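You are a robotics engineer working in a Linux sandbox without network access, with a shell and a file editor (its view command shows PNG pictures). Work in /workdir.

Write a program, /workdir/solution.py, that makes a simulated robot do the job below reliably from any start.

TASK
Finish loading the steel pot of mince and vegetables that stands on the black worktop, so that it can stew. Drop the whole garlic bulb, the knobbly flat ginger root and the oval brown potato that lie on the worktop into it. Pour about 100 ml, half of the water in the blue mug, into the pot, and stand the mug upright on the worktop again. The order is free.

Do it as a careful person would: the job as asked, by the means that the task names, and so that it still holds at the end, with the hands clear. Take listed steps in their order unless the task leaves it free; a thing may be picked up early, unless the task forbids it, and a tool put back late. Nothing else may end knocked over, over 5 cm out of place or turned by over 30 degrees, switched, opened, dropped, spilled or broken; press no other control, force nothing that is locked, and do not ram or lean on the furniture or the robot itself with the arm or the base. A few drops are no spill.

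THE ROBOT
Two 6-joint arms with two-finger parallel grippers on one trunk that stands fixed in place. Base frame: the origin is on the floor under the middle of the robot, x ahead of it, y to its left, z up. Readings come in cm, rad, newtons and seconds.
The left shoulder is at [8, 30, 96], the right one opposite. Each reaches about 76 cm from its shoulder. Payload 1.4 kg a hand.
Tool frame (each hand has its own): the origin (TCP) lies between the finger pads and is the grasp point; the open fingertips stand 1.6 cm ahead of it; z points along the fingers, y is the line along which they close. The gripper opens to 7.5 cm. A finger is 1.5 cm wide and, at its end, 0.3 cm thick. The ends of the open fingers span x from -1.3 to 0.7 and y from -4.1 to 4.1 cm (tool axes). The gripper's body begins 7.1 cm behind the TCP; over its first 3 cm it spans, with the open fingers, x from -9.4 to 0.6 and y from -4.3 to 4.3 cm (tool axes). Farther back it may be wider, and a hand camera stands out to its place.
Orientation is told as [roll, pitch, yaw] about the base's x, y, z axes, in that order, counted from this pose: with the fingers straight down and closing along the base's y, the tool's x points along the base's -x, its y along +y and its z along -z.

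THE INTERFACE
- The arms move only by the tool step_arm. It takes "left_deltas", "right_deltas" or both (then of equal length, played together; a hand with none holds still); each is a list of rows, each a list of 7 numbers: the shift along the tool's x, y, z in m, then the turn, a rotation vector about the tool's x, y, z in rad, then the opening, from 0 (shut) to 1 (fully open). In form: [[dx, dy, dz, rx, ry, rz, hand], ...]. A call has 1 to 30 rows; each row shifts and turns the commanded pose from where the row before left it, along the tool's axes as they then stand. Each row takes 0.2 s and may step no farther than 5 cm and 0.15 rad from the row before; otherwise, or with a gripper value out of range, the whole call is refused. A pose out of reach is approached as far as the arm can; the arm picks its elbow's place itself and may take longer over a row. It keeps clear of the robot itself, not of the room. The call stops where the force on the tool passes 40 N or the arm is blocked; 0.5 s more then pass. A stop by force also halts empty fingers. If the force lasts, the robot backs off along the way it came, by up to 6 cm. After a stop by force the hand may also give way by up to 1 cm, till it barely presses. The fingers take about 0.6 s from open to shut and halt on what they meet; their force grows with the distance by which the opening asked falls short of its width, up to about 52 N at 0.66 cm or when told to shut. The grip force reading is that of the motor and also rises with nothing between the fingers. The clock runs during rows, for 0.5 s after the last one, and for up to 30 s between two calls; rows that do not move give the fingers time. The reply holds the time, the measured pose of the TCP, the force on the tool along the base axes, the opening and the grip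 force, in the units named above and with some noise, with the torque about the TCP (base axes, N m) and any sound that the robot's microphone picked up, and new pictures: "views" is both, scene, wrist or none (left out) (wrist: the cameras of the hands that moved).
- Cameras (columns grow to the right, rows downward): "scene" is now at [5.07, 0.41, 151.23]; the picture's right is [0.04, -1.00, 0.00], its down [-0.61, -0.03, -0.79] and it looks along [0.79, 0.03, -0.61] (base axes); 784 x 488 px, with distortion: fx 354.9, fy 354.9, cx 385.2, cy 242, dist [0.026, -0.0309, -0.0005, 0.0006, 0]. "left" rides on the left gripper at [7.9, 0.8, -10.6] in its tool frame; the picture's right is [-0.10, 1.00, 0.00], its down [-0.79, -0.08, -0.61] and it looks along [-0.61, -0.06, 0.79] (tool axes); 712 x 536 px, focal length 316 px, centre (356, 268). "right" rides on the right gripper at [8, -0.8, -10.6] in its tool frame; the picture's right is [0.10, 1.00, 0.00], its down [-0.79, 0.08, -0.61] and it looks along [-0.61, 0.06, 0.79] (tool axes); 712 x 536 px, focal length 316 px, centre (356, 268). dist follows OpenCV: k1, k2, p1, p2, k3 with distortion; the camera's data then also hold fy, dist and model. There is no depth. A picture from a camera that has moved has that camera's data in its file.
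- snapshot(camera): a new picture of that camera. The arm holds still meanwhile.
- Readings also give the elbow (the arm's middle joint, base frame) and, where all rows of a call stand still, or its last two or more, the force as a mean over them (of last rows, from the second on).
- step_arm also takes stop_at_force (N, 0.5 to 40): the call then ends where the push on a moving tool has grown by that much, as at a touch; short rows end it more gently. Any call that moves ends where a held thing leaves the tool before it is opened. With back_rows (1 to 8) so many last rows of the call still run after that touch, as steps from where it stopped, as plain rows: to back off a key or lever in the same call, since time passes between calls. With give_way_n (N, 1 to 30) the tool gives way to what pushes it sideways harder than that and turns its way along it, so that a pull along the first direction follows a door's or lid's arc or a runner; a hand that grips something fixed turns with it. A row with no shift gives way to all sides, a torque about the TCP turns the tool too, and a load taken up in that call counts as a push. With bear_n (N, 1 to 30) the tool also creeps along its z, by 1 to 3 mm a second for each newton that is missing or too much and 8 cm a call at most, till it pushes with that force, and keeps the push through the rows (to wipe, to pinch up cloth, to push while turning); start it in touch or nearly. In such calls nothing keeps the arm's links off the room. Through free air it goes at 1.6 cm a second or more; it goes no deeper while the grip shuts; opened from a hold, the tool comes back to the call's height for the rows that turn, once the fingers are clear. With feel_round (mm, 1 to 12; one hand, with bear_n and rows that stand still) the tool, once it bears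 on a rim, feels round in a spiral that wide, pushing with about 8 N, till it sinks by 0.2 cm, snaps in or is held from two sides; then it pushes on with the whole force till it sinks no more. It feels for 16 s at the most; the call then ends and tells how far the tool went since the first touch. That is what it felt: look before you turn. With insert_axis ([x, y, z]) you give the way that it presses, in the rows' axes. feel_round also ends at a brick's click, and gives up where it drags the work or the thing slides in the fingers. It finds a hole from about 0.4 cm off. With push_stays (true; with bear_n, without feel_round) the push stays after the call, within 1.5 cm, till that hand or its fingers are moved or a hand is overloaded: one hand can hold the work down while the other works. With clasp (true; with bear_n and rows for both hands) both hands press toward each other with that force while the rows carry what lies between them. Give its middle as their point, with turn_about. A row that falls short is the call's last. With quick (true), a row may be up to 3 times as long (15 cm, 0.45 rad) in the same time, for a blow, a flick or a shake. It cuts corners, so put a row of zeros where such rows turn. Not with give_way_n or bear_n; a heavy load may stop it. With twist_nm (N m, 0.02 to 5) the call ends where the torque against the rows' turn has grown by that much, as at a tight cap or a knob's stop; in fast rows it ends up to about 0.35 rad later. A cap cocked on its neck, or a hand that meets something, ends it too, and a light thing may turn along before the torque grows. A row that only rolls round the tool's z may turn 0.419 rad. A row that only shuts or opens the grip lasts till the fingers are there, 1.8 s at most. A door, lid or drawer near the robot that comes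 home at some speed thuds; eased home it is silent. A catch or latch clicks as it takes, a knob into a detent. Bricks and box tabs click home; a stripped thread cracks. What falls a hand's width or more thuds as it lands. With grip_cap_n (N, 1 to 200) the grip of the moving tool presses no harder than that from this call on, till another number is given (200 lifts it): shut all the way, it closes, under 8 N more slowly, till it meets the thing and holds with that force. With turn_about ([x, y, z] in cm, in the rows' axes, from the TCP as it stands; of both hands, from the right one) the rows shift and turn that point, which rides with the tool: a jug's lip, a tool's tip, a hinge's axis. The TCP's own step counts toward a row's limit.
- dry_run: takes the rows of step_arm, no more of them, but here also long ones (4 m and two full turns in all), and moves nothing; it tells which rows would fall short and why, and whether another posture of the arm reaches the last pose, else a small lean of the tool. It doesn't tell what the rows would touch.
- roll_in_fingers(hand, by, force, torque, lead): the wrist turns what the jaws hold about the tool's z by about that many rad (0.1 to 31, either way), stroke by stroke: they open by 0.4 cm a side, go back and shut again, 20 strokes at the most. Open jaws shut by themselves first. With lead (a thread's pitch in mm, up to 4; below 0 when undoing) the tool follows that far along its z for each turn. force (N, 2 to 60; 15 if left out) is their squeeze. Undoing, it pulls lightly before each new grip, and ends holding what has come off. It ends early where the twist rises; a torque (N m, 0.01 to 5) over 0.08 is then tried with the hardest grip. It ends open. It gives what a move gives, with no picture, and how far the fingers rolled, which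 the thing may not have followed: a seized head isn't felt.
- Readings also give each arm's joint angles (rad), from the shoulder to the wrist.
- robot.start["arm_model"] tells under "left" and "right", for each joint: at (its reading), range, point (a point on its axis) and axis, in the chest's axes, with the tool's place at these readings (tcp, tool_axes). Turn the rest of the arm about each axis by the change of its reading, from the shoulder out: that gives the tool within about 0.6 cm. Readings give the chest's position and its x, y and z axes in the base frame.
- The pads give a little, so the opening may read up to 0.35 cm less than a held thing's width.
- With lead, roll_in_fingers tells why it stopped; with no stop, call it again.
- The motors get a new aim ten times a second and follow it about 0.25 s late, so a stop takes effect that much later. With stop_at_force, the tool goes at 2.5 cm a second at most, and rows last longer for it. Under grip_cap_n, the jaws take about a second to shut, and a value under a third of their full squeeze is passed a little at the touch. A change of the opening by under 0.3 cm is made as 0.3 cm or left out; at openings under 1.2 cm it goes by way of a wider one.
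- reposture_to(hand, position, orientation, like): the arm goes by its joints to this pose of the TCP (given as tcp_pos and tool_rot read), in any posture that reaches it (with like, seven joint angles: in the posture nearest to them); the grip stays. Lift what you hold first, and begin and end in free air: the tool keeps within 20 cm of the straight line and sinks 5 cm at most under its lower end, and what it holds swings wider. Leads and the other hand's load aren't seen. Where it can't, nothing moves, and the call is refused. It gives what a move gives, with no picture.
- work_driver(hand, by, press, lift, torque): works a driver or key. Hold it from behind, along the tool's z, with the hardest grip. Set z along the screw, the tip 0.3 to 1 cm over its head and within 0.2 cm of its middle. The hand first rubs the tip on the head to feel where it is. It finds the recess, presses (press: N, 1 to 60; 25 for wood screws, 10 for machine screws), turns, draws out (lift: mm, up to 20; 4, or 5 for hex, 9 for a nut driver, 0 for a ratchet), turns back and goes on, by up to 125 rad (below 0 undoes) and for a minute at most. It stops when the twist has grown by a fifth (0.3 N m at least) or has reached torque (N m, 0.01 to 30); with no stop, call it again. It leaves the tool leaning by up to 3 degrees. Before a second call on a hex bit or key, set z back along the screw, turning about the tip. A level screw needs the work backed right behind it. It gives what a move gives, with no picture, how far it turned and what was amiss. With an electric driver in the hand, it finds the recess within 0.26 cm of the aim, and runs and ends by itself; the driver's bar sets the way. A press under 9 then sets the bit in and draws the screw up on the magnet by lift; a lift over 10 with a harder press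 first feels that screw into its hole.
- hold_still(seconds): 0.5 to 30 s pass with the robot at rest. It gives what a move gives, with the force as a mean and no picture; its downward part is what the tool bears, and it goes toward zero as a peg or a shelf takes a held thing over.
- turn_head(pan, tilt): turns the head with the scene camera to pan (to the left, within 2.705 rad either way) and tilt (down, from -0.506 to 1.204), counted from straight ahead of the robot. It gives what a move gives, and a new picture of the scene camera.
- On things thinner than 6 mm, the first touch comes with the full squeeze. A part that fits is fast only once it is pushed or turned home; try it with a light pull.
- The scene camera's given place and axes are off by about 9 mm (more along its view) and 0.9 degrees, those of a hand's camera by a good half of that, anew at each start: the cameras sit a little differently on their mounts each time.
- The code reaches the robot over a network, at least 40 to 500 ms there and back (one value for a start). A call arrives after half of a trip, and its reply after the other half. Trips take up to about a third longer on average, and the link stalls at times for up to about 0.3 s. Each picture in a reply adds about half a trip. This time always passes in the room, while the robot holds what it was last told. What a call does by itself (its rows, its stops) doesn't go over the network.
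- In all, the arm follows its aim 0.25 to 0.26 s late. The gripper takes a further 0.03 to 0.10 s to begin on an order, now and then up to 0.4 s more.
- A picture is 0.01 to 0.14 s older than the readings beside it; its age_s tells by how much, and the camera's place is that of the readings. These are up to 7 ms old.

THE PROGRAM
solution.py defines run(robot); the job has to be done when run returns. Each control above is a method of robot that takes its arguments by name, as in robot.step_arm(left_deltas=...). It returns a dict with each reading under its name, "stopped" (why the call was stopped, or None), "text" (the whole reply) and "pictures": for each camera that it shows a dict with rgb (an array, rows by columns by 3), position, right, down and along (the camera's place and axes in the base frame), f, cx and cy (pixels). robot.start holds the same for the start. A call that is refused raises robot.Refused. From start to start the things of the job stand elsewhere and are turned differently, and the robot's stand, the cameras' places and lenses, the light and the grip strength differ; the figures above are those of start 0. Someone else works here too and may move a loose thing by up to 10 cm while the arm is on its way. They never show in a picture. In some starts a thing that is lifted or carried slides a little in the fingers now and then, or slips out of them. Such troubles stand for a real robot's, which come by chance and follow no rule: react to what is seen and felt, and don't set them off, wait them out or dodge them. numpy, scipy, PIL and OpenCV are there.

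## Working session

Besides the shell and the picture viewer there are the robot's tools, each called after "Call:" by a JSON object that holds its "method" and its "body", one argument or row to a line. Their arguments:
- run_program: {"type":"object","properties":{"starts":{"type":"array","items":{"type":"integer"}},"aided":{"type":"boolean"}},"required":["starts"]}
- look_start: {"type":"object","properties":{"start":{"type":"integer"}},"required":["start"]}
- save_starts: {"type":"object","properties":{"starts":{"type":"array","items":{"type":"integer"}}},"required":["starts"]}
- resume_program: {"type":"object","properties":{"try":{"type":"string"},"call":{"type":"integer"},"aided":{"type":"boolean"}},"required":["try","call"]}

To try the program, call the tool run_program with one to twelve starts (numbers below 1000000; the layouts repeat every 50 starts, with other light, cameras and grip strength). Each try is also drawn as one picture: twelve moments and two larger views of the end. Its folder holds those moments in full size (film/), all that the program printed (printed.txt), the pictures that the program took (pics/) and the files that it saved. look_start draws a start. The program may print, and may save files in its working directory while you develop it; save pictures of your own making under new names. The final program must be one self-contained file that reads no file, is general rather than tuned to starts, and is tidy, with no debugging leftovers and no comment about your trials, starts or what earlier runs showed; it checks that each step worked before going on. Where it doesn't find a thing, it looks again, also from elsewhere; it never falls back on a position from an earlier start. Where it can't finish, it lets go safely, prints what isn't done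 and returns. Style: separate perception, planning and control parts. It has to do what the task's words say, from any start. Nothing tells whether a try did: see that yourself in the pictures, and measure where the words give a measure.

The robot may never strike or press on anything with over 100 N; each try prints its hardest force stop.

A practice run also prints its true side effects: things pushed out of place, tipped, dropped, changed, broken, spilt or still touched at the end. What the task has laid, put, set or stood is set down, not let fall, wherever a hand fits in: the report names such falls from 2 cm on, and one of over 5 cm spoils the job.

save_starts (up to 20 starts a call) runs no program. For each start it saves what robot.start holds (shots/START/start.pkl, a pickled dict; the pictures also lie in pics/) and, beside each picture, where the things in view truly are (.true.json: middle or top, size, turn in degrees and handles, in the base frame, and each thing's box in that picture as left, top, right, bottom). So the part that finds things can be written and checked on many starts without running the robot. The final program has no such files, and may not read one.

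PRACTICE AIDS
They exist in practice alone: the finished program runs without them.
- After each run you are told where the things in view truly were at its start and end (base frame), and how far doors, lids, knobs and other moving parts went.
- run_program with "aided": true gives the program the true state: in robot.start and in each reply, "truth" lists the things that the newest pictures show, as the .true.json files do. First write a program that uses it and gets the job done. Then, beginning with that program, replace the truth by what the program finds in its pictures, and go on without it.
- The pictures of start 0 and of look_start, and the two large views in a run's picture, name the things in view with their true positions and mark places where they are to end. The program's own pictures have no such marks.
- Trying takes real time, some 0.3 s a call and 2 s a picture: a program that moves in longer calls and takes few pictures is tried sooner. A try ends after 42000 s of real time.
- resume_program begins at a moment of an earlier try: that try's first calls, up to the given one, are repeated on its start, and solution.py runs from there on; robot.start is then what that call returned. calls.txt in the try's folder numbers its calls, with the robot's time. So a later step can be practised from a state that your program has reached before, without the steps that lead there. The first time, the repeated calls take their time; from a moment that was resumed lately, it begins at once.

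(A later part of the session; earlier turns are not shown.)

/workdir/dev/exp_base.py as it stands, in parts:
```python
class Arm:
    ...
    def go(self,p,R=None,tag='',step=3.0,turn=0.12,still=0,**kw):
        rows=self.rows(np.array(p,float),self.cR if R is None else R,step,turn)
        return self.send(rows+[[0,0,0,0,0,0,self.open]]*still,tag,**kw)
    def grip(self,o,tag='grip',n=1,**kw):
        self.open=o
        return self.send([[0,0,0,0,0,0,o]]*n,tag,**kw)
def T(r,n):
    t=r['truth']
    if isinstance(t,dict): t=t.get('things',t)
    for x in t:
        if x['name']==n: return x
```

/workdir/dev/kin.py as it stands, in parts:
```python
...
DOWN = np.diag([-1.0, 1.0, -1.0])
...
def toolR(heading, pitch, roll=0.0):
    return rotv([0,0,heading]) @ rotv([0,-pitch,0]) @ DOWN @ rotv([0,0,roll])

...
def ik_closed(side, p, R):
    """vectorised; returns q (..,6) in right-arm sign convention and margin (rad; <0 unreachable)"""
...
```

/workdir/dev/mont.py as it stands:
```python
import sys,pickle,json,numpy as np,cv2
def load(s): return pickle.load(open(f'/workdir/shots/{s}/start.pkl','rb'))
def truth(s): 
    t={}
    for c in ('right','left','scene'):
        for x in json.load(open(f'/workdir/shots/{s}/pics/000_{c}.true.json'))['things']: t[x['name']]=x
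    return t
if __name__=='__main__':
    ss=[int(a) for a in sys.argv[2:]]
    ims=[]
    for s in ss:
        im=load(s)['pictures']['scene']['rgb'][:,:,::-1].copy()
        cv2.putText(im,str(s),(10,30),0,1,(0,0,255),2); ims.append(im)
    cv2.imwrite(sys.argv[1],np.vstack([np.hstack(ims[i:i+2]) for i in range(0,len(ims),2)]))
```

Call:
{"method": "run_program", "body": {
  "starts": [13],
  "aided": true
}}

```text
start 13: the program ran to its end; ended at 34 s after 17 calls; force stops 0; side effects: mug is still touched; picture: runs/003_start13/film.png
truly, at the start (base frame, cm): garlic bulb middle [37.1, 17.0, 94.6], turned -90.0 degrees; steel pot middle [50.1, 5.0, 97.3], turned -90.0 degrees; ginger root middle [39.1, -10.0, 93.4], turned 0.0 degrees; potato middle [37.6, -20.0, 94.6], turned 0.0 degrees; mug middle [49.2, -22.1, 96.7], turned -105.0 degrees; black worktop top [69.0, -56.0, 92.0], turned -90.0 degrees; front right burner knob middle [42.3, 33.0, 82.8], turned to 0.0 degrees (shut 0.0, open 170.0); back right burner knob middle [42.3, 40.5, 82.8], turned to 0.0 degrees (shut 0.0, open 170.0); wooden spoon middle [48.2, -43.0, 92.6], turned 0.0 degrees; jar lid middle [49.0, -60.0, 102.0], turned -90.0 degrees; garlic paste jar middle [49.0, -60.0, 97.1], turned -90.0 degrees; medium burner cap middle [59.2, 43.1, 91.9], turned -90.0 degrees; oven temperature knob middle [42.3, 61.8, 82.8], turned to 0.0 degrees (shut 0.0, open 270.0); pan support middle [71.5, 42.8, 91.8], turned -90.0 degrees
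truly, at the end (base frame, cm): garlic bulb middle [37.1, 17.0, 94.6], turned -90.0 degrees; steel pot middle [50.1, 5.0, 97.3], turned -90.0 degrees; ginger root middle [39.1, -10.0, 93.4], turned 0.0 degrees; potato middle [37.6, -20.0, 94.6], turned 0.0 degrees; mug middle [48.9, -23.3, 108.3], turned -110.0 degrees; sunflower oil bottle middle [64.6, -28.0, 105.6], turned -120.0 degrees; lid middle [64.6, -28.0, 118.7], turned -120.0 degrees; teaspoon middle [66.6, -20.0, 92.7], turned -10.0 degrees; wooden spoon middle [48.2, -43.0, 92.6], turned 0.0 degrees; back right burner knob middle [42.3, 40.5, 82.8], turned to 0.0 degrees (shut 0.0, open 170.0); front right burner knob middle [42.3, 33.0, 82.8], turned to 0.0 degrees (shut 0.0, open 170.0); onion bowl middle [67.6, -40.5, 95.7], turned -90.0 degrees; medium burner cap middle [59.2, 43.1, 91.9], turned -90.0 degrees; oven temperature knob middle [42.3, 61.8, 82.8], turned to 0.0 degrees (shut 0.0, open 270.0); top drawer middle [57.7, -2.0, 78.9], slid to 0.0 (shut 0.0, open 47.5); ginger dish middle [82.6, -38.5, 94.3], turned -90.0 degrees
truly, parts that move: front right burner knob turns from 0 (shut) to 170 (open) degrees: 0 at the start, 0 to 0 on the way, 0 at the end; back right burner knob turns from 0 (shut) to 170 (open) degrees: 0 at the start, 0 to 0 on the way, 0 at the end; oven temperature knob turns from 0 (shut) to 270 (open) degrees: 0 at the start, 0 to 0 on the way, 0 at the end; top drawer slides from 0 (shut) to 475 (open) mm: 0 at the start, 0 to 0 on the way, 0 at the end; second drawer slides from 0 (shut) to 475 (open) mm: 0 at the start, 0 to 0 on the way, 0 at the end
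[-3.7, -2.6, -2.9] w 3.79 0.0 q [0.264, 0.635, 0.0, 0.677, 1.477, 1.595, 0.079]
in right t 19.0 cmd [ 48.53 -18.46 100.2 ] err [ 0.02  0.02 -0.41] rot err deg [0.   0.87 0.07] F [6.1, 2.0, 1.8] w 3.79 0.1 q [0.265, 0.545, 0.0, 1.054, 1.21, 1.595, 0.08]
grip right t 20.9 cmd [ 48.53 -18.46 100.2 ] err [-0.05  0.34 -0.46] rot err deg [0.63 0.76 0.39] F [5.5, 2.2, 1.3] w 0.69 49.4 q [0.271, 0.541, 0.0, 1.061, 1.201, 1.587, 0.082]
{'name': 'mug', 'centre': [49.0, -23.1, 97.0], 'size': [11.6, 7.8, 9.5], 'yaw': -110.0, 'tilt': 4, 'foot_top_z': [91.8, 102.2], 'handles': [[47.1, -28.1, 98.0]]}
lift right t 23.2 cmd [ 48.53 -18.46 103.  ] err [-0.64  0.17 -1.26] rot err deg [0.07 2.93 0.32] F [-6.9, -2.4, -8.1] w 0.69 50.1 q [0.271, 0.588, 0.0, 0.899, 1.354, 1.587, 0.082]
{'name': 'mug', 'centre': [48.3, -23.3, 99.0], 'size': [11.6, 7.8, 9.5], 'yaw': -110.0, 'tilt': 4, 'foot_top_z': [93.8, 104.2], 'handles': [[46.4, -28.3, 100.1]]}
lift right t 30.6 cmd [ 48.53 -18.46 105.  ] err [-0.65  0.22 -1.2 ] rot err deg [0.14 2.82 0.34] F [-5.7, -2.2, -9.2] w 0.69 50.3 q [0.271, 0.641, 0.0, 0.724, 1.475, 1.587, 0.084]
{'name': 'mug', 'centre': [48.2, -23.3, 101.1], 'size': [11.6, 7.8, 9.5], 'yaw': -110.0, 'tilt': 4, 'foot_top_z': [95.9, 106.2], 'handles': [[46.4, -28.3, 102.2]]}
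tilt right t 34.0 cmd [ 48.53 -18.46 114.  ] err [-0.92  0.11 -3.06] rot err deg [-0.29  7.22  0.26] F [5.6, 0.8, -1.5] w 0.69 50.1 q [0.283, 0.265, 0.0, 1.096, 1.107, 1.618, 0.089]
{'name': 'mug', 'centre': [48.9, -23.3, 108.3], 'size': [11.6, 7.8, 9.5], 'yaw': -110.0, 'tilt': 20, 'foot_top_z': [101.8, 114.8], 'handles': [[46.8, -28.3, 108.3]]}
clock: 34.0
left_tcp_pos: [26.94, 41.84, 110.75]
left_tool_rot: [0.003, -0.587, 0.497]
left_force: [0.7, 0.8, -0.5]
left_mean force: [0.13, -0.02, -0.59]
left_wrist_torque: [-0.02, 0.04, -0.02]
left_width: 7.5
left_finger_force: 0.1
left_joint angles: [-0.517, -0.367, 0.0, 1.656, 1.265, 1.562, -0.017]
left_elbow: [-0.51, 26.29, 120.71]
right_tcp_pos: [47.61, -18.35, 110.94]
right_tool_rot: [0.023, -0.675, 0.17]
right_force: [5.6, 0.8, -1.5]
right_mean force: [6.67, 1.16, 1.02]
right_wrist_torque: [0.22, 0.15, 0.02]
right_width: 0.69
right_finger_force: 50.1
right_joint angles: [0.283, 0.265, 0.0, 1.096, 1.107, 1.618, 0.089]
right_elbow: [14.59, -27.49, 121.5]
right joints allow a turn about the tool's z of: [1.92, -2.094]
chest position: [0.03, -0.01, 95.99]
chest axes: [[1.0, 0.0, -0.0001], [0.0, 1.0, 0.0], [0.0001, 0.0, 1.0]]
head pan, tilt: [-0.15, 0.85]
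```

```bash
cd /workdir; grep -E "^(up|park|mug|above|in |ik)" runs/003_start13/printed.txt | cut -c1-260; ls runs/003_start13/pics/*.png; cat > dev/sheet.py <<'E'
import sys,cv2,numpy as np,os
# usage: sheet.py out cols scale files...
out,cols,sc=sys.argv[1],int(sys.argv[2]),float(sys.argv[3]); ims=[]
for f in sys.argv[4:]:
    im=cv2.imread(f); im=cv2.resize(im,None,fx=sc,fy=sc,interpolation=cv2.INTER_AREA if sc<1 else cv2.INTER_CUBIC)
    cv2.putText(im,f.split('/')[1][:3]+'/'+os.path.basename(f)[:-4],(5,18),0,.6,(0,0,255),2); ims.append(im)
H=max(i.shape[0] for i in ims); W=max(i.shape[1] for i in ims)
ims=[cv2.copyMakeBorder(i,0,H-i.shape[0],0,W-i.shape[1],0) for i in ims]
while len(ims)%cols: ims.append(np.zeros_like(ims[0]))
cv2.imwrite(out,np.vstack([np.hstack(ims[i:i+cols]) for i in range(0,len(ims),cols)]))
E
P=runs/003_start13/pics; python3 dev/sheet.py view/s.png 3 0.8 $P/00[6-9]_right.png $P/01[0-4]_right.png
```

```text
up right t 1.0 cmd [ 21.67 -46.22 101.  ] err [ 0.24  0.   -0.01] rot err deg [ 0.12  0.17 -0.11] F [3.2, -1.0, 2.4] w 7.5 0.0 q [-0.672, -0.04, 0.0, 1.745, 1.436, 1.574, -0.663]
park right t 3.0 cmd [ 27. -42. 111.] err [-0.17  0.03 -0.44] rot err deg [0.77 1.02 0.3 ] F [0.6, -1.9, 0.0] w 7.5 0.0 q [-0.534, -0.363, 0.0, 1.658, 1.269, 1.546, -0.031]
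up left t 4.0 cmd [ 28.6   30.07 101.  ] err [ 0.19 -0.01  0.05] rot err deg [-0.    0.29  0.11] F [3.3, -0.3, 3.4] w 7.5 0.0 q [-0.007, 0.005, 0.0, 1.7, 1.436, 1.562, -0.003]
park left t 5.9 cmd [ 27.  42. 111.] err [-0.09 -0.19 -0.39] rot err deg [-0.35  1.05 -0.1 ] F [-0.8, -0.9, -5.1] w 7.5 0.0 q [-0.517, -0.365, 0.0, 1.66, 1.267, 1.562, -0.017]
ik (array([0.18087183, 0.06748714, 1.24641463, 1.22769089, 0.        ,
mug0 right t 9.7 cmd [ 41.33 -23.54 112.  ] err [-0.38 -0.45 -0.15] rot err deg [ 0.07  0.42 -0.64] F [-3.6, -0.8, -4.2] w 7.5 0.0 q [0.169, 0.054, 0.0, 1.265, 1.229, 1.569, 0.002]
ik (array([ 1.80871829e-01,  3.85819022e-01,  9.38765176e-01,  1.31700846e+00,
mug1 right t 11.3 cmd [ 47.23 -22.46 109.  ] err [-0.01 -0.13  0.18] rot err deg [ 0.14 -0.21 -0.34] F [-4.6, -1.1, -2.9] w 7.5 0.0 q [0.178, 0.382, 0.0, 0.939, 1.316, 1.569, 0.002]
ik (array([1.80871829e-01, 6.25964395e-01, 7.00858005e-01, 1.46477025e+00,
mug2 right t 12.7 cmd [ 49.2 -22.1 105. ] err [-0.02 -0.09  0.07] rot err deg [-0.04 -0.36 -0.2 ] F [-2.9, -0.5, -3.7] w 7.5 0.0 q [0.18, 0.613, 0.0, 0.724, 1.449, 1.573, 0.002]
ik (array([1.80871829e-01, 7.25885137e-01, 5.41648165e-01, 1.45405935e+00,
mug3 right t 13.9 cmd [ 52.15 -21.56 105.  ] err [-0.19 -0.1   0.16] rot err deg [-0.01  0.06 -0.05] F [-5.1, -0.8, -3.4] w 7.5 0.0 q [0.18, 0.716, 0.0, 0.557, 1.452, 1.571, 0.0]
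ik (array([1.80871829e-01, 5.89012702e-01, 6.23435154e-01, 1.30914480e+00,
mug4 right t 15.3 cmd [ 53.13 -21.38 110.  ] err [ 0.08 -0.05 -0.45] rot err deg [-0.09  0.51 -0.11] F [5.0, 1.1, 3.2] w 7.5 0.0 q [0.18, 0.59, 0.0, 0.641, 1.3, 1.571, 0.0]
above right t 16.9 cmd [ 48.53 -18.46 105.  ] err [-0.05 -0.13  0.24] rot err deg [ 0.3  -0.12  0.05] F [-3.7, -2.6, -2.9] w 3.79 0.0 q [0.264, 0.635, 0.0, 0.677, 1.477, 1.595, 0.079]
in right t 19.0 cmd [ 48.53 -18.46 100.2 ] err [ 0.02  0.02 -0.41] rot err deg [0.   0.87 0.07] F [6.1, 2.0, 1.8] w 3.79 0.1 q [0.265, 0.545, 0.0, 1.054, 1.21, 1.595, 0.08]
runs/003_start13/pics/000_left.png
runs/003_start13/pics/000_right.png
runs/003_start13/pics/000_scene.png
runs/003_start13/pics/006_scene.png
runs/003_start13/pics/007_right.png
runs/003_start13/pics/008_right.png
runs/003_start13/pics/009_right.png
runs/003_start13/pics/011_right.png
runs/003_start13/pics/012_right.png
runs/003_start13/pics/013_right.png
runs/003_start13/pics/013_scene.png
runs/003_start13/pics/014_right.png
runs/003_start13/pics/014_scene.png
runs/003_start13/pics/015_right.png
runs/003_start13/pics/015_scene.png
runs/003_start13/pics/016_right.png
runs/003_start13/pics/016_scene.png
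runs/003_start13/pics/019_right.png
runs/003_start13/pics/019_scene.png
runs/003_start13/pics/020_right.png
runs/003_start13/pics/020_scene.png
```

View /workdir/view/s.png

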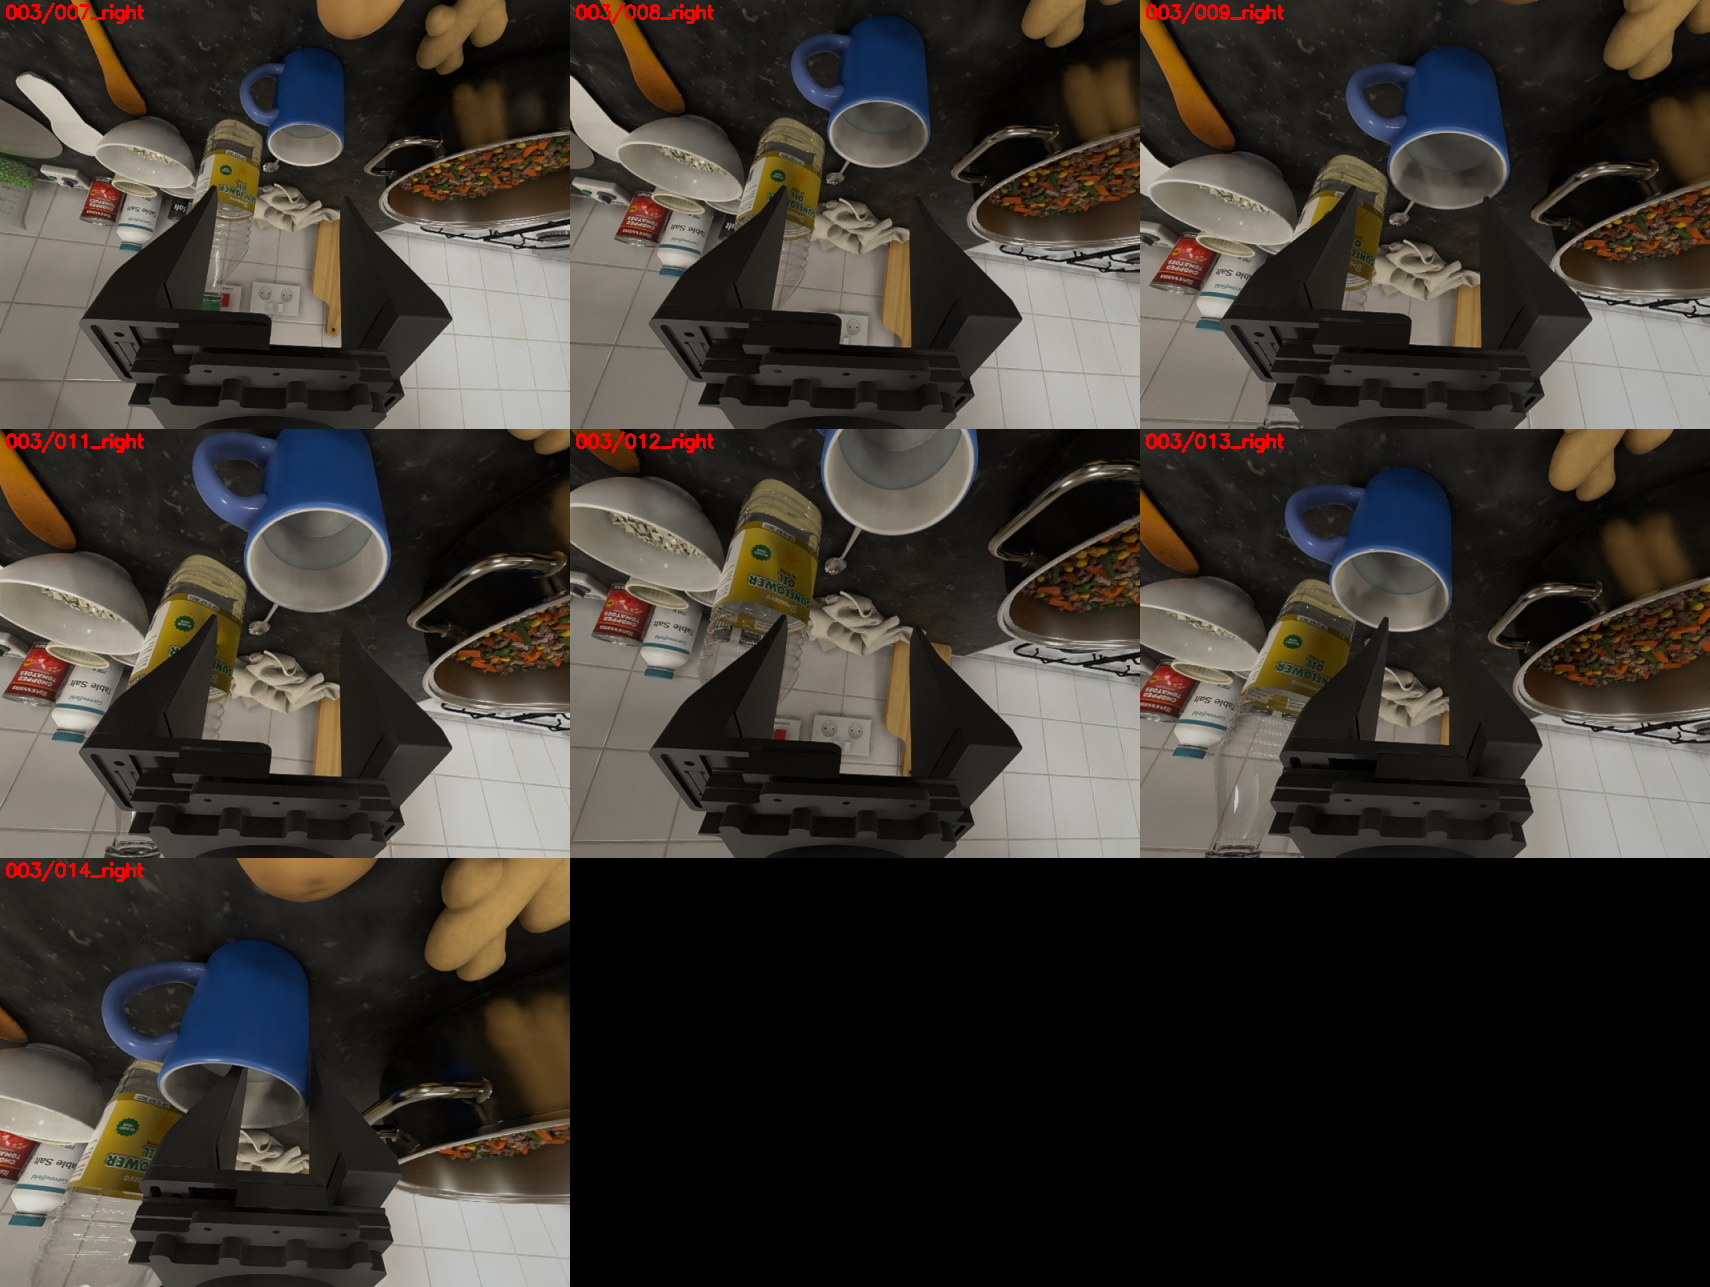

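```bash
cd /workdir; P=runs/003_start13/pics; python3 dev/sheet.py view/s.png 2 1 $P/015_right.png $P/015_scene.png $P/019_right.png $P/019_scene.png $P/020_right.png $P/020_scene.png
python3 - <<'E'
import cv2,numpy as np
P='runs/003_start13/pics/'
def cr(f,x,y,w,h,s):
    return cv2.resize(cv2.imread(P+f)[y:y+h,x:x+w],(600,600),interpolation=cv2.INTER_CUBIC)
cv2.imwrite('view/z.png',np.hstack([cr('011_right.png',295,60,200,200,3),cr('012_right.png',310,0,200,200,3),cr('006_scene.png',400,170,100,100,3)]))
E
```

```text
(no output)
```

View /workdir/view/s.png

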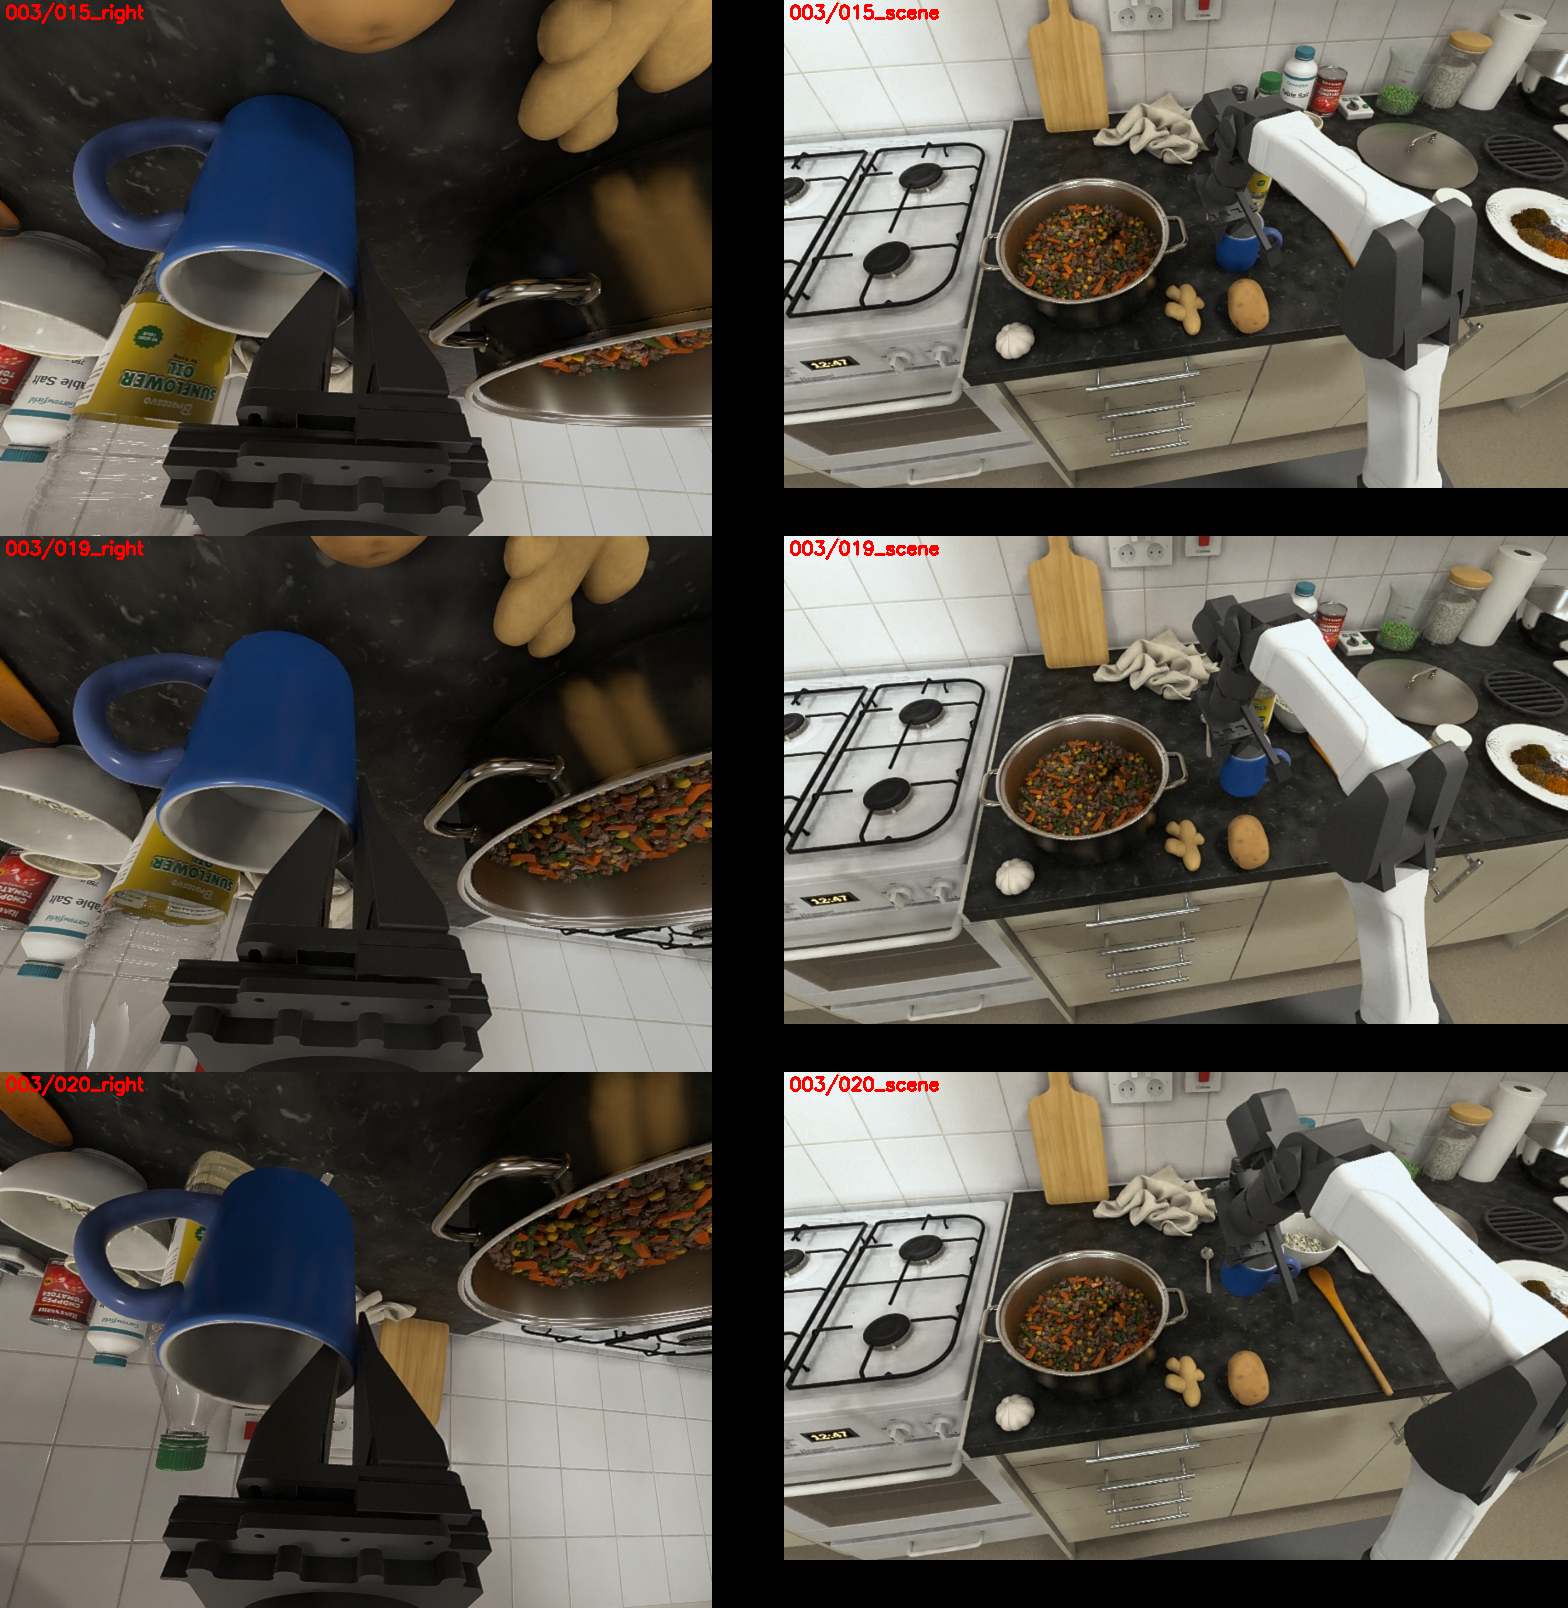

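View /workdir/view/z.png

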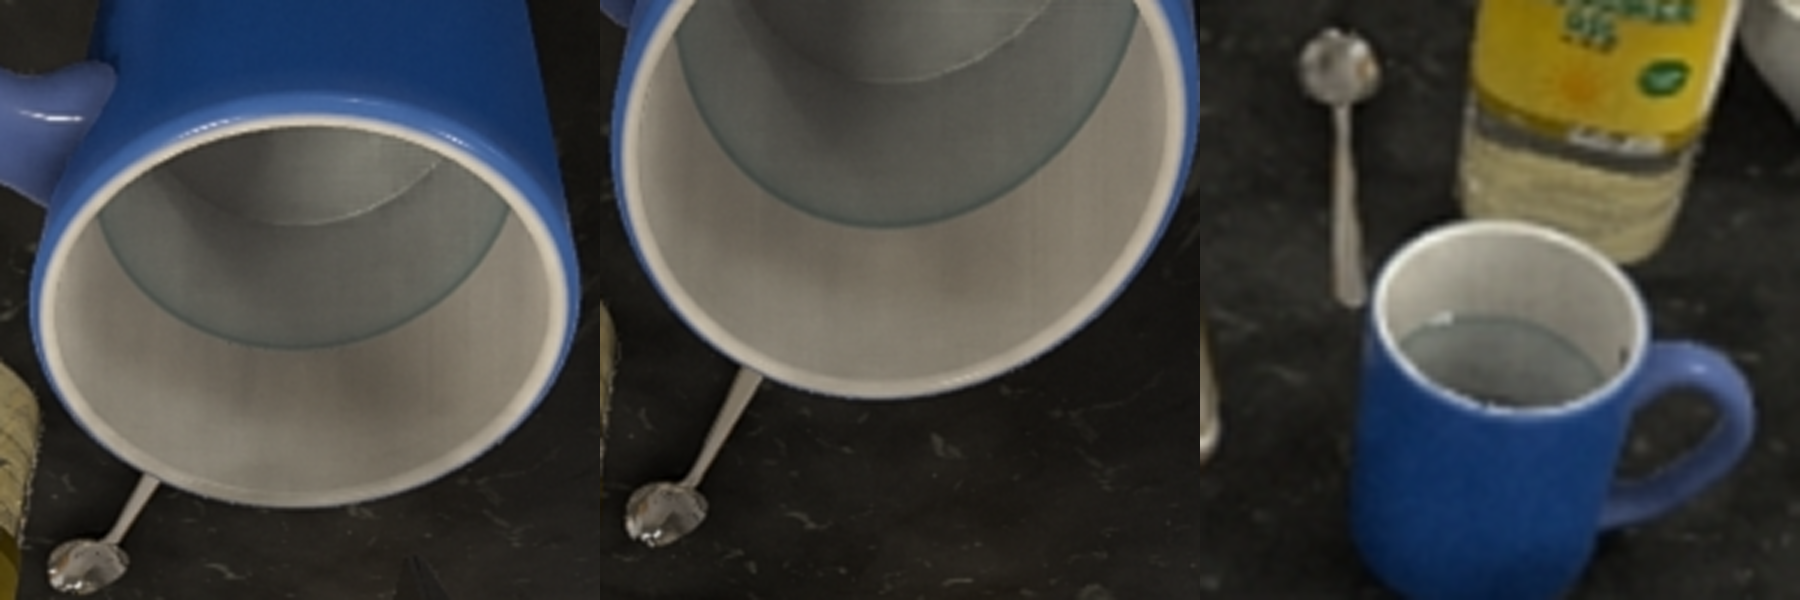

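```bash
cd /workdir; cat > dev/vis.py <<'E'
import math, numpy as np, cv2
from scipy.optimize import least_squares
from scipy.spatial.transform import Rotation as Rot
from scipy import ndimage
def rotv(v): return Rot.from_rotvec(v).as_matrix()
def logr(R): return Rot.from_matrix(R).as_rotvec()
class View:
    def __init__(s,pic):
        s.rgb=np.ascontiguousarray(pic['rgb'])
        s.K=np.array([[pic['f'],0,pic['cx']],[0,pic.get('fy',pic['f']),pic['cy']],[0,0,1.]])
        if pic.get('dist') is not None: s.rgb=cv2.undistort(s.rgb,s.K,np.array(pic['dist'],float))
        s.p=np.array(pic['position'],float)
        s.R=Rot.from_matrix(np.array([pic['right'],pic['down'],pic['along']]).T).as_matrix()
    def project(s,P):
        c=(np.asarray(P)-s.p)@s.R
        return c[...,:2]/c[...,2:]*np.diag(s.K)[:2]+s.K[:2,2]
    def rays(s,uv):
        uv=np.asarray(uv,float); d=np.concatenate([(uv-s.K[:2,2])/np.diag(s.K)[:2],np.ones(uv.shape[:-1]+(1,))],-1)@s.R.T
        return d/np.linalg.norm(d,axis=-1,keepdims=True)
    def on_plane(s,uv,z):
        d=s.rays(uv); return s.p+d*((z-s.p[2])/d[...,2:])
def segments(v):
    g=cv2.cvtColor(v.rgb,cv2.COLOR_RGB2GRAY).astype(np.float32)
    g=np.clip(128+260*(np.log(cv2.GaussianBlur(g,(0,0),.7)+25)-np.log(cv2.GaussianBlur(g,(0,0),12)+25)),0,255).astype(np.uint8)
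    L=cv2.createLineSegmentDetector().detect(g)[0].reshape(-1,2,2)
    l=np.linalg.norm(L[:,0]-L[:,1],axis=1)
    h,w=g.shape
    edge=((L[...,0]<3).all(1)|(L[...,0]>w-4).all(1)|(L[...,1]<3).all(1)|(L[...,1]>h-4).all(1))
    k=(l>18)&~edge
    return L[k],l[k]
def manhattan(v,span=9,dbg=False):
    L,l=segments(v)
    a,b=v.rays(L[:,0]),v.rays(L[:,1]); n=np.cross(a,b); n/=np.linalg.norm(n,axis=1)[:,None]
    g=np.radians(np.arange(-span,span+.1,1.0)); W=np.stack(np.meshgrid(g,g,g),-1).reshape(-1,3)
    Rs=Rot.from_rotvec(W).as_matrix()
    e=np.abs(np.einsum('kij,nj->kni',Rs,n)).min(2)
    sc=(np.minimum(l,120)*np.exp(-(e/.015)**2)).sum(1)
    R=Rs[sc.argmax()]
    for sg in (.015,.01,.008,.006,.006,.006):
        m=n@R.T; ax=np.abs(m).argmin(1); r=m[np.arange(len(m)),ax]
        sig=np.hypot(.002,.25/l)
        w=1/(1+(r/np.hypot(sg,sig))**2)**2/sig**2
        J=np.cross(m,np.eye(3)[ax]); H=(J*w[:,None]).T@J
        R=rotv(-np.linalg.solve(H+np.eye(3)*100,J.T@(w*r)))@R
    sd=np.degrees(np.sqrt(np.diag(np.linalg.inv(H+np.eye(3)*100))))
    if dbg:
        im=v.rgb[:,:,::-1].copy()
        for s,a_,r_ in zip(L,ax,r):
            cv2.line(im,tuple(s[0].astype(int)),tuple(s[1].astype(int)),[(0,0,255),(0,255,0),(255,0,0)][a_] if abs(r_)<.012 else (0,255,255),1)
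        return R,sd,sc.max(),im
    return R,sd,sc.max()
E
python3 - <<'E'
import sys,time; sys.path.insert(0,'dev')
from vis import *; import pickle
from mont import load
for run in ('003_start13','002_start0'):
  log=pickle.load(open(f'runs/{run}/log.pkl','rb')); ims=[]
  for tag,side,cp,cR,r in log:
    for c,p in r['pictures'].items():
        v=View(p); t=time.time(); R,sd,sc,im=manhattan(v,dbg=True)
        print(tag,c,np.degrees(logr(R)).round(2),sd.round(2),int(sc),round(time.time()-t,2))
        if c!='scene': ims.append(im)
  if run[2]=='3': cv2.imwrite('view/s.png',np.vstack([np.hstack(ims[0:2]),np.hstack([ims[3],ims[-1]])]))
for s in range(20):
    d=load(s); print(s,*[(c,np.degrees(logr(m[0])).round(1),m[1].round(1),int(m[2])) for c in ('scene','left','right') for m in [manhattan(View(d['pictures'][c]))]])
E
```

```text
head scene [-0.72 -0.66 -0.09] [0.05 0.06 0.04] 9944 0.52
mug0 right [-1.95 -0.96 -0.95] [0.04 0.11 0.16] 5276 0.41
mug1 right [-1.87 -0.88  1.96] [0.05 0.08 0.17] 4753 0.39
mug2 right [-1.99 -0.96 -0.15] [0.06 0.09 0.22] 2787 0.39
mug3 right [-1.99 -0.87 -0.51] [0.05 0.09 0.2 ] 3895 0.51
mug4 right [-1.88 -0.72 -1.14] [0.04 0.08 0.15] 6132 0.51
above scene [-0.7  -0.61 -0.07] [0.04 0.06 0.04] 9730 0.47
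above right [-1.82 -1.13  0.69] [0.06 0.08 0.2 ] 3195 0.39
in scene [-0.69 -0.64 -0.06] [0.04 0.06 0.04] 9892 0.41
in right [ 0.19 -3.9  -9.41] [0.06 0.11 0.49] 2527 0.33
grip scene [-0.68 -0.63 -0.08] [0.04 0.06 0.04] 9668 0.45
grip right [ -0.66  -0.47 -10.02] [0.06 0.11 0.26] 2458 0.32
lift scene [-0.69 -0.66 -0.08] [0.04 0.06 0.04] 9623 0.41
lift right [ -0.32  -2.49 -10.21] [0.06 0.1  0.32] 2565 0.33
lift scene [-0.7  -0.64 -0.06] [0.04 0.06 0.04] 10002 0.49
lift right [-0.06 -3.81 -9.87] [0.06 0.08 0.21] 2768 0.44
tilt scene [-0.69 -0.62 -0.07] [0.05 0.07 0.04] 9503 0.42
tilt right [-1.75 -0.63 -0.94] [0.04 0.07 0.16] 5600 0.39
park scene [-0.71  0.15 -0.43] [0.04 0.06 0.06] 10103 0.47
park right [3.75 0.74 0.36] [0.06 0.07 0.06] 4049 0.26
park scene [-0.66  0.21 -0.33] [0.04 0.06 0.05] 10273 0.51
park left [ 1.98 -0.51 -2.72] [0.05 0.09 0.05] 7798 0.31
head scene [-0.72  0.25 -0.22] [0.05 0.07 0.05] 8398 0.39
mug0 scene [-0.79  0.22 -0.25] [0.05 0.08 0.05] 7900 0.38
mug0 right [2.41 2.01 0.17] [0.07 0.07 0.05] 5284 0.29
mug1 scene [-0.68  0.22 -0.18] [0.05 0.07 0.05] 7810 0.46
mug1 right [2.05 2.53 0.98] [0.04 0.07 0.06] 6179 0.38
mug2 scene [-0.78  0.33 -0.19] [0.05 0.07 0.05] 8503 0.4
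mug2 right [1.93 2.94 1.68] [0.06 0.11 0.08] 4479 0.38
mug3 scene [-0.73  0.23 -0.21] [0.05 0.07 0.05] 8253 0.41
mug3 right [1.78 3.35 6.81] [0.07 0.14 0.23] 3962 0.36
mug4 scene [-0.77  0.23 -0.23] [0.05 0.08 0.05] 8070 0.43
mug4 right [1.04 3.09 7.78] [0.06 0.1  0.17] 4180 0.31
0 ('scene', array([-0.7,  0.3, -0.4]), array([0. , 0.1, 0.1]), 9379) ('left', array([ 1.1, -1.7, -2.9]), array([0. , 0.1, 0.1]), 7946) ('right', array([ 0.1,  0.3, -0.9]), array([0.1, 0.1, 0.1]), 5991)
1 ('scene', array([-0.5,  0.3, -0.3]), array([0. , 0.1, 0. ]), 10095) ('left', array([-0.1, -2.9, -0.2]), array([0. , 0.1, 0. ]), 9653) ('right', array([-2.4, -2.6,  3.4]), array([0.1, 0.1, 0. ]), 6225)
2 ('scene', array([ 0.2,  0.8, -0.1]), array([0. , 0.1, 0. ]), 9596) ('left', array([ 0.9, -3.1,  0.2]), array([0.1, 0.1, 0. ]), 8385) ('right', array([ 1.2,  0.2, -4.2]), array([0.1, 0.1, 0.1]), 5015)
3 ('scene', array([0.1, 0.4, 0.3]), array([0.1, 0.1, 0. ]), 7828) ('left', array([1.1, 1.9, 2.9]), array([0.1, 0.1, 0. ]), 7616) ('right', array([0.7, 1.2, 0.2]), array([0.1, 0.1, 0. ]), 7110)
4 ('scene', array([-1.3, -0.3, -0.4]), array([0. , 0.1, 0. ]), 8732) ('left', array([ 0.4, -1.3, -2.7]), array([0.1, 0.1, 0. ]), 8253) ('right', array([ 1.4,  1. , -1.9]), array([0.1, 0.1, 0.1]), 5515)
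5 ('scene', array([ 0.4,  0. , -0.2]), array([0. , 0.1, 0. ]), 9454) ('left', array([-0.5, -0.6, -0.4]), array([0. , 0.1, 0. ]), 10525) ('right', array([ 1.9, -1. ,  2.9]), array([0.1, 0.1, 0.1]), 6209)
6 ('scene', array([ 0. , -1.6, -0.7]), array([0.1, 0.1, 0.1]), 6394) ('left', array([ 2.7, -2.5, -4. ]), array([0.1, 0.1, 0. ]), 7963) ('right', array([1. , 3. , 3.6]), array([0.1, 0.1, 0.1]), 5089)
7 ('scene', array([-1.4, -0.2, -0.5]), array([0. , 0.1, 0. ]), 10652) ('left', array([-0.9, -2.4, -1. ]), array([0.1, 0.1, 0. ]), 9026) ('right', array([-0.5,  1.6,  1. ]), array([0.1, 0.1, 0.1]), 5548)
8 ('scene', array([ 0.1, -0.4, -0.3]), array([0. , 0.1, 0. ]), 9157) ('left', array([ 2.7, -0.1,  1. ]), array([0. , 0.1, 0. ]), 8585) ('right', array([-0.2,  0.9, -3.9]), array([0.1, 0.1, 0.1]), 6407)
9 ('scene', array([0.5, 0.7, 0.5]), array([0. , 0.1, 0. ]), 8022) ('left', array([-2. , -1. , -0.7]), array([0. , 0.1, 0. ]), 8970) ('right', array([0.9, 0.9, 0.7]), array([0.1, 0.1, 0.1]), 6862)
10 ('scene', array([-0.1,  0.5,  0.1]), array([0. , 0.1, 0. ]), 9845) ('left', array([-0. , -2.1, -0.6]), array([0.1, 0.1, 0. ]), 8196) ('right', array([1.3, 1.1, 4.1]), array([0. , 0.1, 0. ]), 7725)
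11 ('scene', array([-1. ,  0. , -1.4]), array([0. , 0.1, 0.1]), 8245) ('left', array([-2. , -1. ,  0.8]), array([0. , 0.1, 0. ]), 8744) ('right', array([-2. ,  0.7, -0.2]), array([0.1, 0.1, 0. ]), 6492)
12 ('scene', array([ 0.1, -0.5,  0.7]), array([0.1, 0.1, 0. ]), 7569) ('left', array([-2.4, -5.8, -0.1]), array([0.1, 0.1, 0. ]), 7181) ('right', array([ 1.5,  2.3, -3.9]), array([0.1, 0.1, 0.1]), 6310)
13 ('scene', array([-0.6, -0.7, -0.1]), array([0. , 0.1, 0. ]), 9243) ('left', array([-1. , -0.2,  8.4]), array([0.1, 0.1, 0. ]), 7156) ('right', array([-1.8,  0.3,  0.7]), array([0.1, 0.1, 0. ]), 5418)
14 ('scene', array([-0.4, -0.9, -0.9]), array([0.1, 0.1, 0. ]), 7051) ('left', array([-0.6, -0. ,  0.2]), array([0.1, 0.1, 0. ]), 9608) ('right', array([ 0.2, -2.7,  1.2]), array([0.1, 0.1, 0.1]), 6352)
15 ('scene', array([0.5, 0.2, 0.3]), array([0.1, 0.1, 0.1]), 6917) ('left', array([1.3, 0.6, 1. ]), array([0. , 0.1, 0. ]), 9654) ('right', array([-0. ,  1. , -0.1]), array([0. , 0.1, 0.1]), 7907)
16 ('scene', array([0. , 0.1, 0.8]), array([0. , 0.1, 0. ]), 10208) ('left', array([-0.6,  1.9, -1.7]), array([0. , 0.1, 0. ]), 8787) ('right', array([ 0.5, -2.3, -1.9]), array([0.1, 0.1, 0.1]), 5391)
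17 ('scene', array([-0.3,  0.5, -0.9]), array([0.1, 0.1, 0. ]), 7909) ('left', array([ 0.3,  0.5, -3.1]), array([0. , 0.1, 0. ]), 9692) ('right', array([-0.1,  0.3,  3.1]), array([0.1, 0.1, 0.1]), 5347)
18 ('scene', array([ 0. , -0.2,  0.4]), array([0.1, 0.1, 0.1]), 6287) ('left', array([-0.4,  3.4, -1.2]), array([0.1, 0.1, 0. ]), 8895) ('right', array([ 0.5, -2.2,  3.9]), array([0.1, 0.1, 0.1]), 6351)
19 ('scene', array([ 0.9, -0.2, -0.3]), array([0.1, 0.1, 0. ]), 7598) ('left', array([-0.6,  0.4, -0.5]), array([0.1, 0.1, 0.1]), 8415) ('right', array([ 0.5, -0.3,  1.1]), array([0.1, 0.1, 0.1]), 6508)
```

View /workdir/view/s.png

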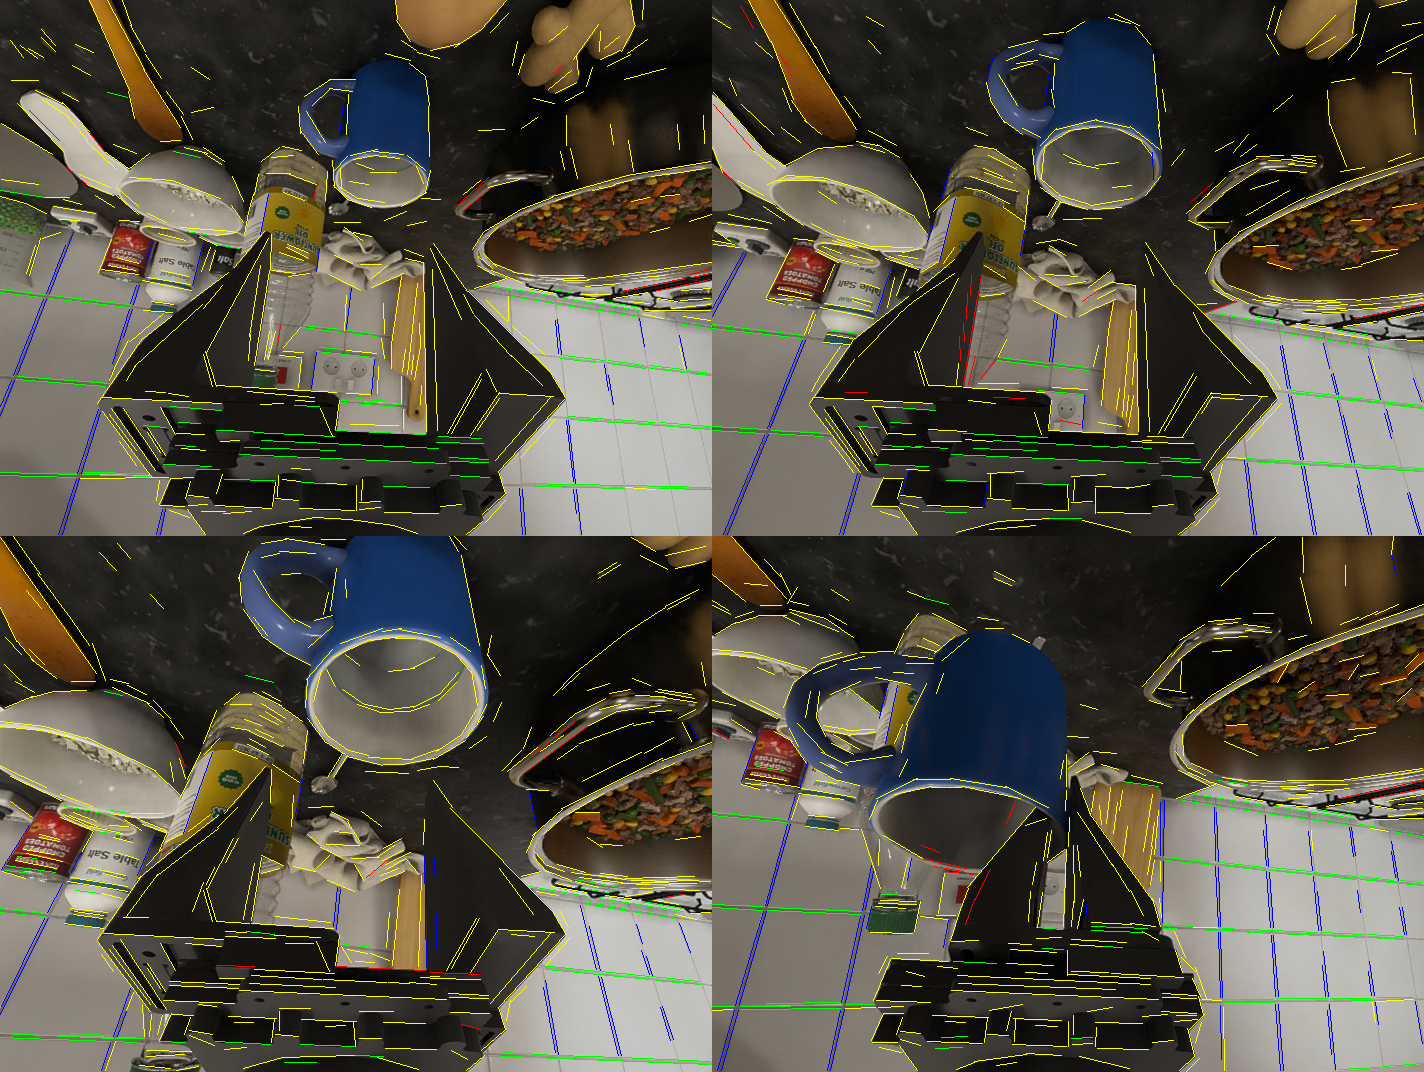

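```bash
cd /workdir; cat > dev/e3.py <<'E'

def run(robot):
    log=[]
    try:
        R=Arm(robot,'right',log); L=Arm(robot,'left',log)
        for a,s in ((R,-1),(L,1)):
            a.go([a.cp[0]-2,a.cp[1],101],tag='up')
            r=a.go([27,s*42,111],toolR(s*0.5,0.6),tag='park')
        r=robot.turn_head(pan=-0.05,tilt=0.85); log.append(('head',None,None,None,r))
        Z=np.array([0,0,1.])
        tr={n:T(r,n) for n in ('garlic bulb','ginger root','potato','mug','steel pot')}
        for a,s in ((R,-1),(L,1)):
            a.go([38,s*33,120],toolR(0,1.3),tag='wall',views='wrist',still=2)
            a.grip(0.5,views='wrist',tag='wall_half'); a.grip(0.0,views='wrist',tag='wall_shut'); a.grip(1.0)
            a.go([27,s*42,111],toolR(s*0.5,0.6),tag='park')
        for a,s,n in ((L,1,'garlic bulb'),(R,-1,'ginger root'),(R,-1,'potato')):
            c=np.array(tr[n]['centre']); yaw=math.radians(tr[n]['yaw']); yaw=(yaw+math.pi/2)%math.pi-math.pi/2
            hd=math.atan2(c[1]-30*s,c[0]-6)
            if n[:2]=='ga': yaw=hd
            for z,pt,back in ((109,0.62,3),(103.5,0.35,1),(100,0.25,0)):
                p=np.array([c[0]-back,c[1],z]); Rt=rotv([0,0,hd])@rotv([0,-pt,0])@rotv([0,0,yaw-hd])@DOWN
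                if ik_closed(a.side,p,Rt)[1]<0.02: print('skip',n,z); continue
                a.go(p,Rt,tag=n+'_%d'%z,views='both' if z==100 else 'wrist',still=2)
            a.go([c[0]-3,c[1],109],toolR(hd,.62),tag='up')
            if a is L: a.go([27,s*42,111],toolR(s*0.5,0.6),tag='park')
        c=np.array(tr['mug']['centre']); hd=math.atan2(c[1]+30,c[0]-6); u=np.array([math.cos(hd),math.sin(hd),0]); c[2]=0
        for back,z,pt in ((4,111,.7),(0,109,.62),(-2,110,.68)):
            p=c-back*u+Z*z
            if ik_closed('right',p,toolR(hd,pt))[1]<0.02: print('skip mug',z); continue
            R.go(p,toolR(hd,pt),tag='mug',views='wrist',still=2)
        c=np.array(tr['steel pot']['centre']); hd=math.atan2(c[1]+30,c[0]-6); u=np.array([math.cos(hd),math.sin(hd),0]); c[2]=0
        R.go(c-u*14+Z*114,toolR(hd,.95),tag='pot',views='both',still=2)
    finally:
        pickle.dump(log,open('log.pkl','wb'))
E
cat dev/kin.py dev/exp_base.py dev/e3.py > solution.py; python3 -c "
import sys; sys.path.insert(0,'dev')
from mont import *
print([(load(s)['pictures']['left']['f'],load(s)['pictures']['right']['f'],'dist' in load(s)['pictures']['right'],load(s)['pictures']['right']['rgb'].shape[:2],load(s)['pictures']['scene']['rgb'].shape[:2]) for s in range(20)])"
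```

```text
[(315.7, 315.7, False, (536, 712), (488, 784)), (315.7, 315.7, False, (536, 712), (488, 784)), (315.7, 315.7, False, (536, 712), (488, 784)), (315.7, 315.7, False, (536, 712), (488, 784)), (315.7, 315.7, False, (536, 712), (488, 784)), (315.7, 315.7, False, (536, 712), (488, 784)), (315.7, 315.7, False, (536, 712), (488, 784)), (315.7, 315.7, False, (536, 712), (488, 784)), (315.7, 315.7, False, (536, 712), (488, 784)), (315.7, 315.7, False, (536, 712), (488, 784)), (315.7, 315.7, False, (536, 712), (488, 784)), (315.7, 315.7, False, (536, 712), (488, 784)), (315.7, 315.7, False, (536, 712), (488, 784)), (315.7, 315.7, False, (536, 712), (488, 784)), (315.7, 315.7, False, (536, 712), (488, 784)), (315.7, 315.7, False, (536, 712), (488, 784)), (315.7, 315.7, False, (536, 712), (488, 784)), (315.7, 315.7, False, (536, 712), (488, 784)), (315.7, 315.7, False, (536, 712), (488, 784)), (315.7, 315.7, False, (536, 712), (488, 784))]
```

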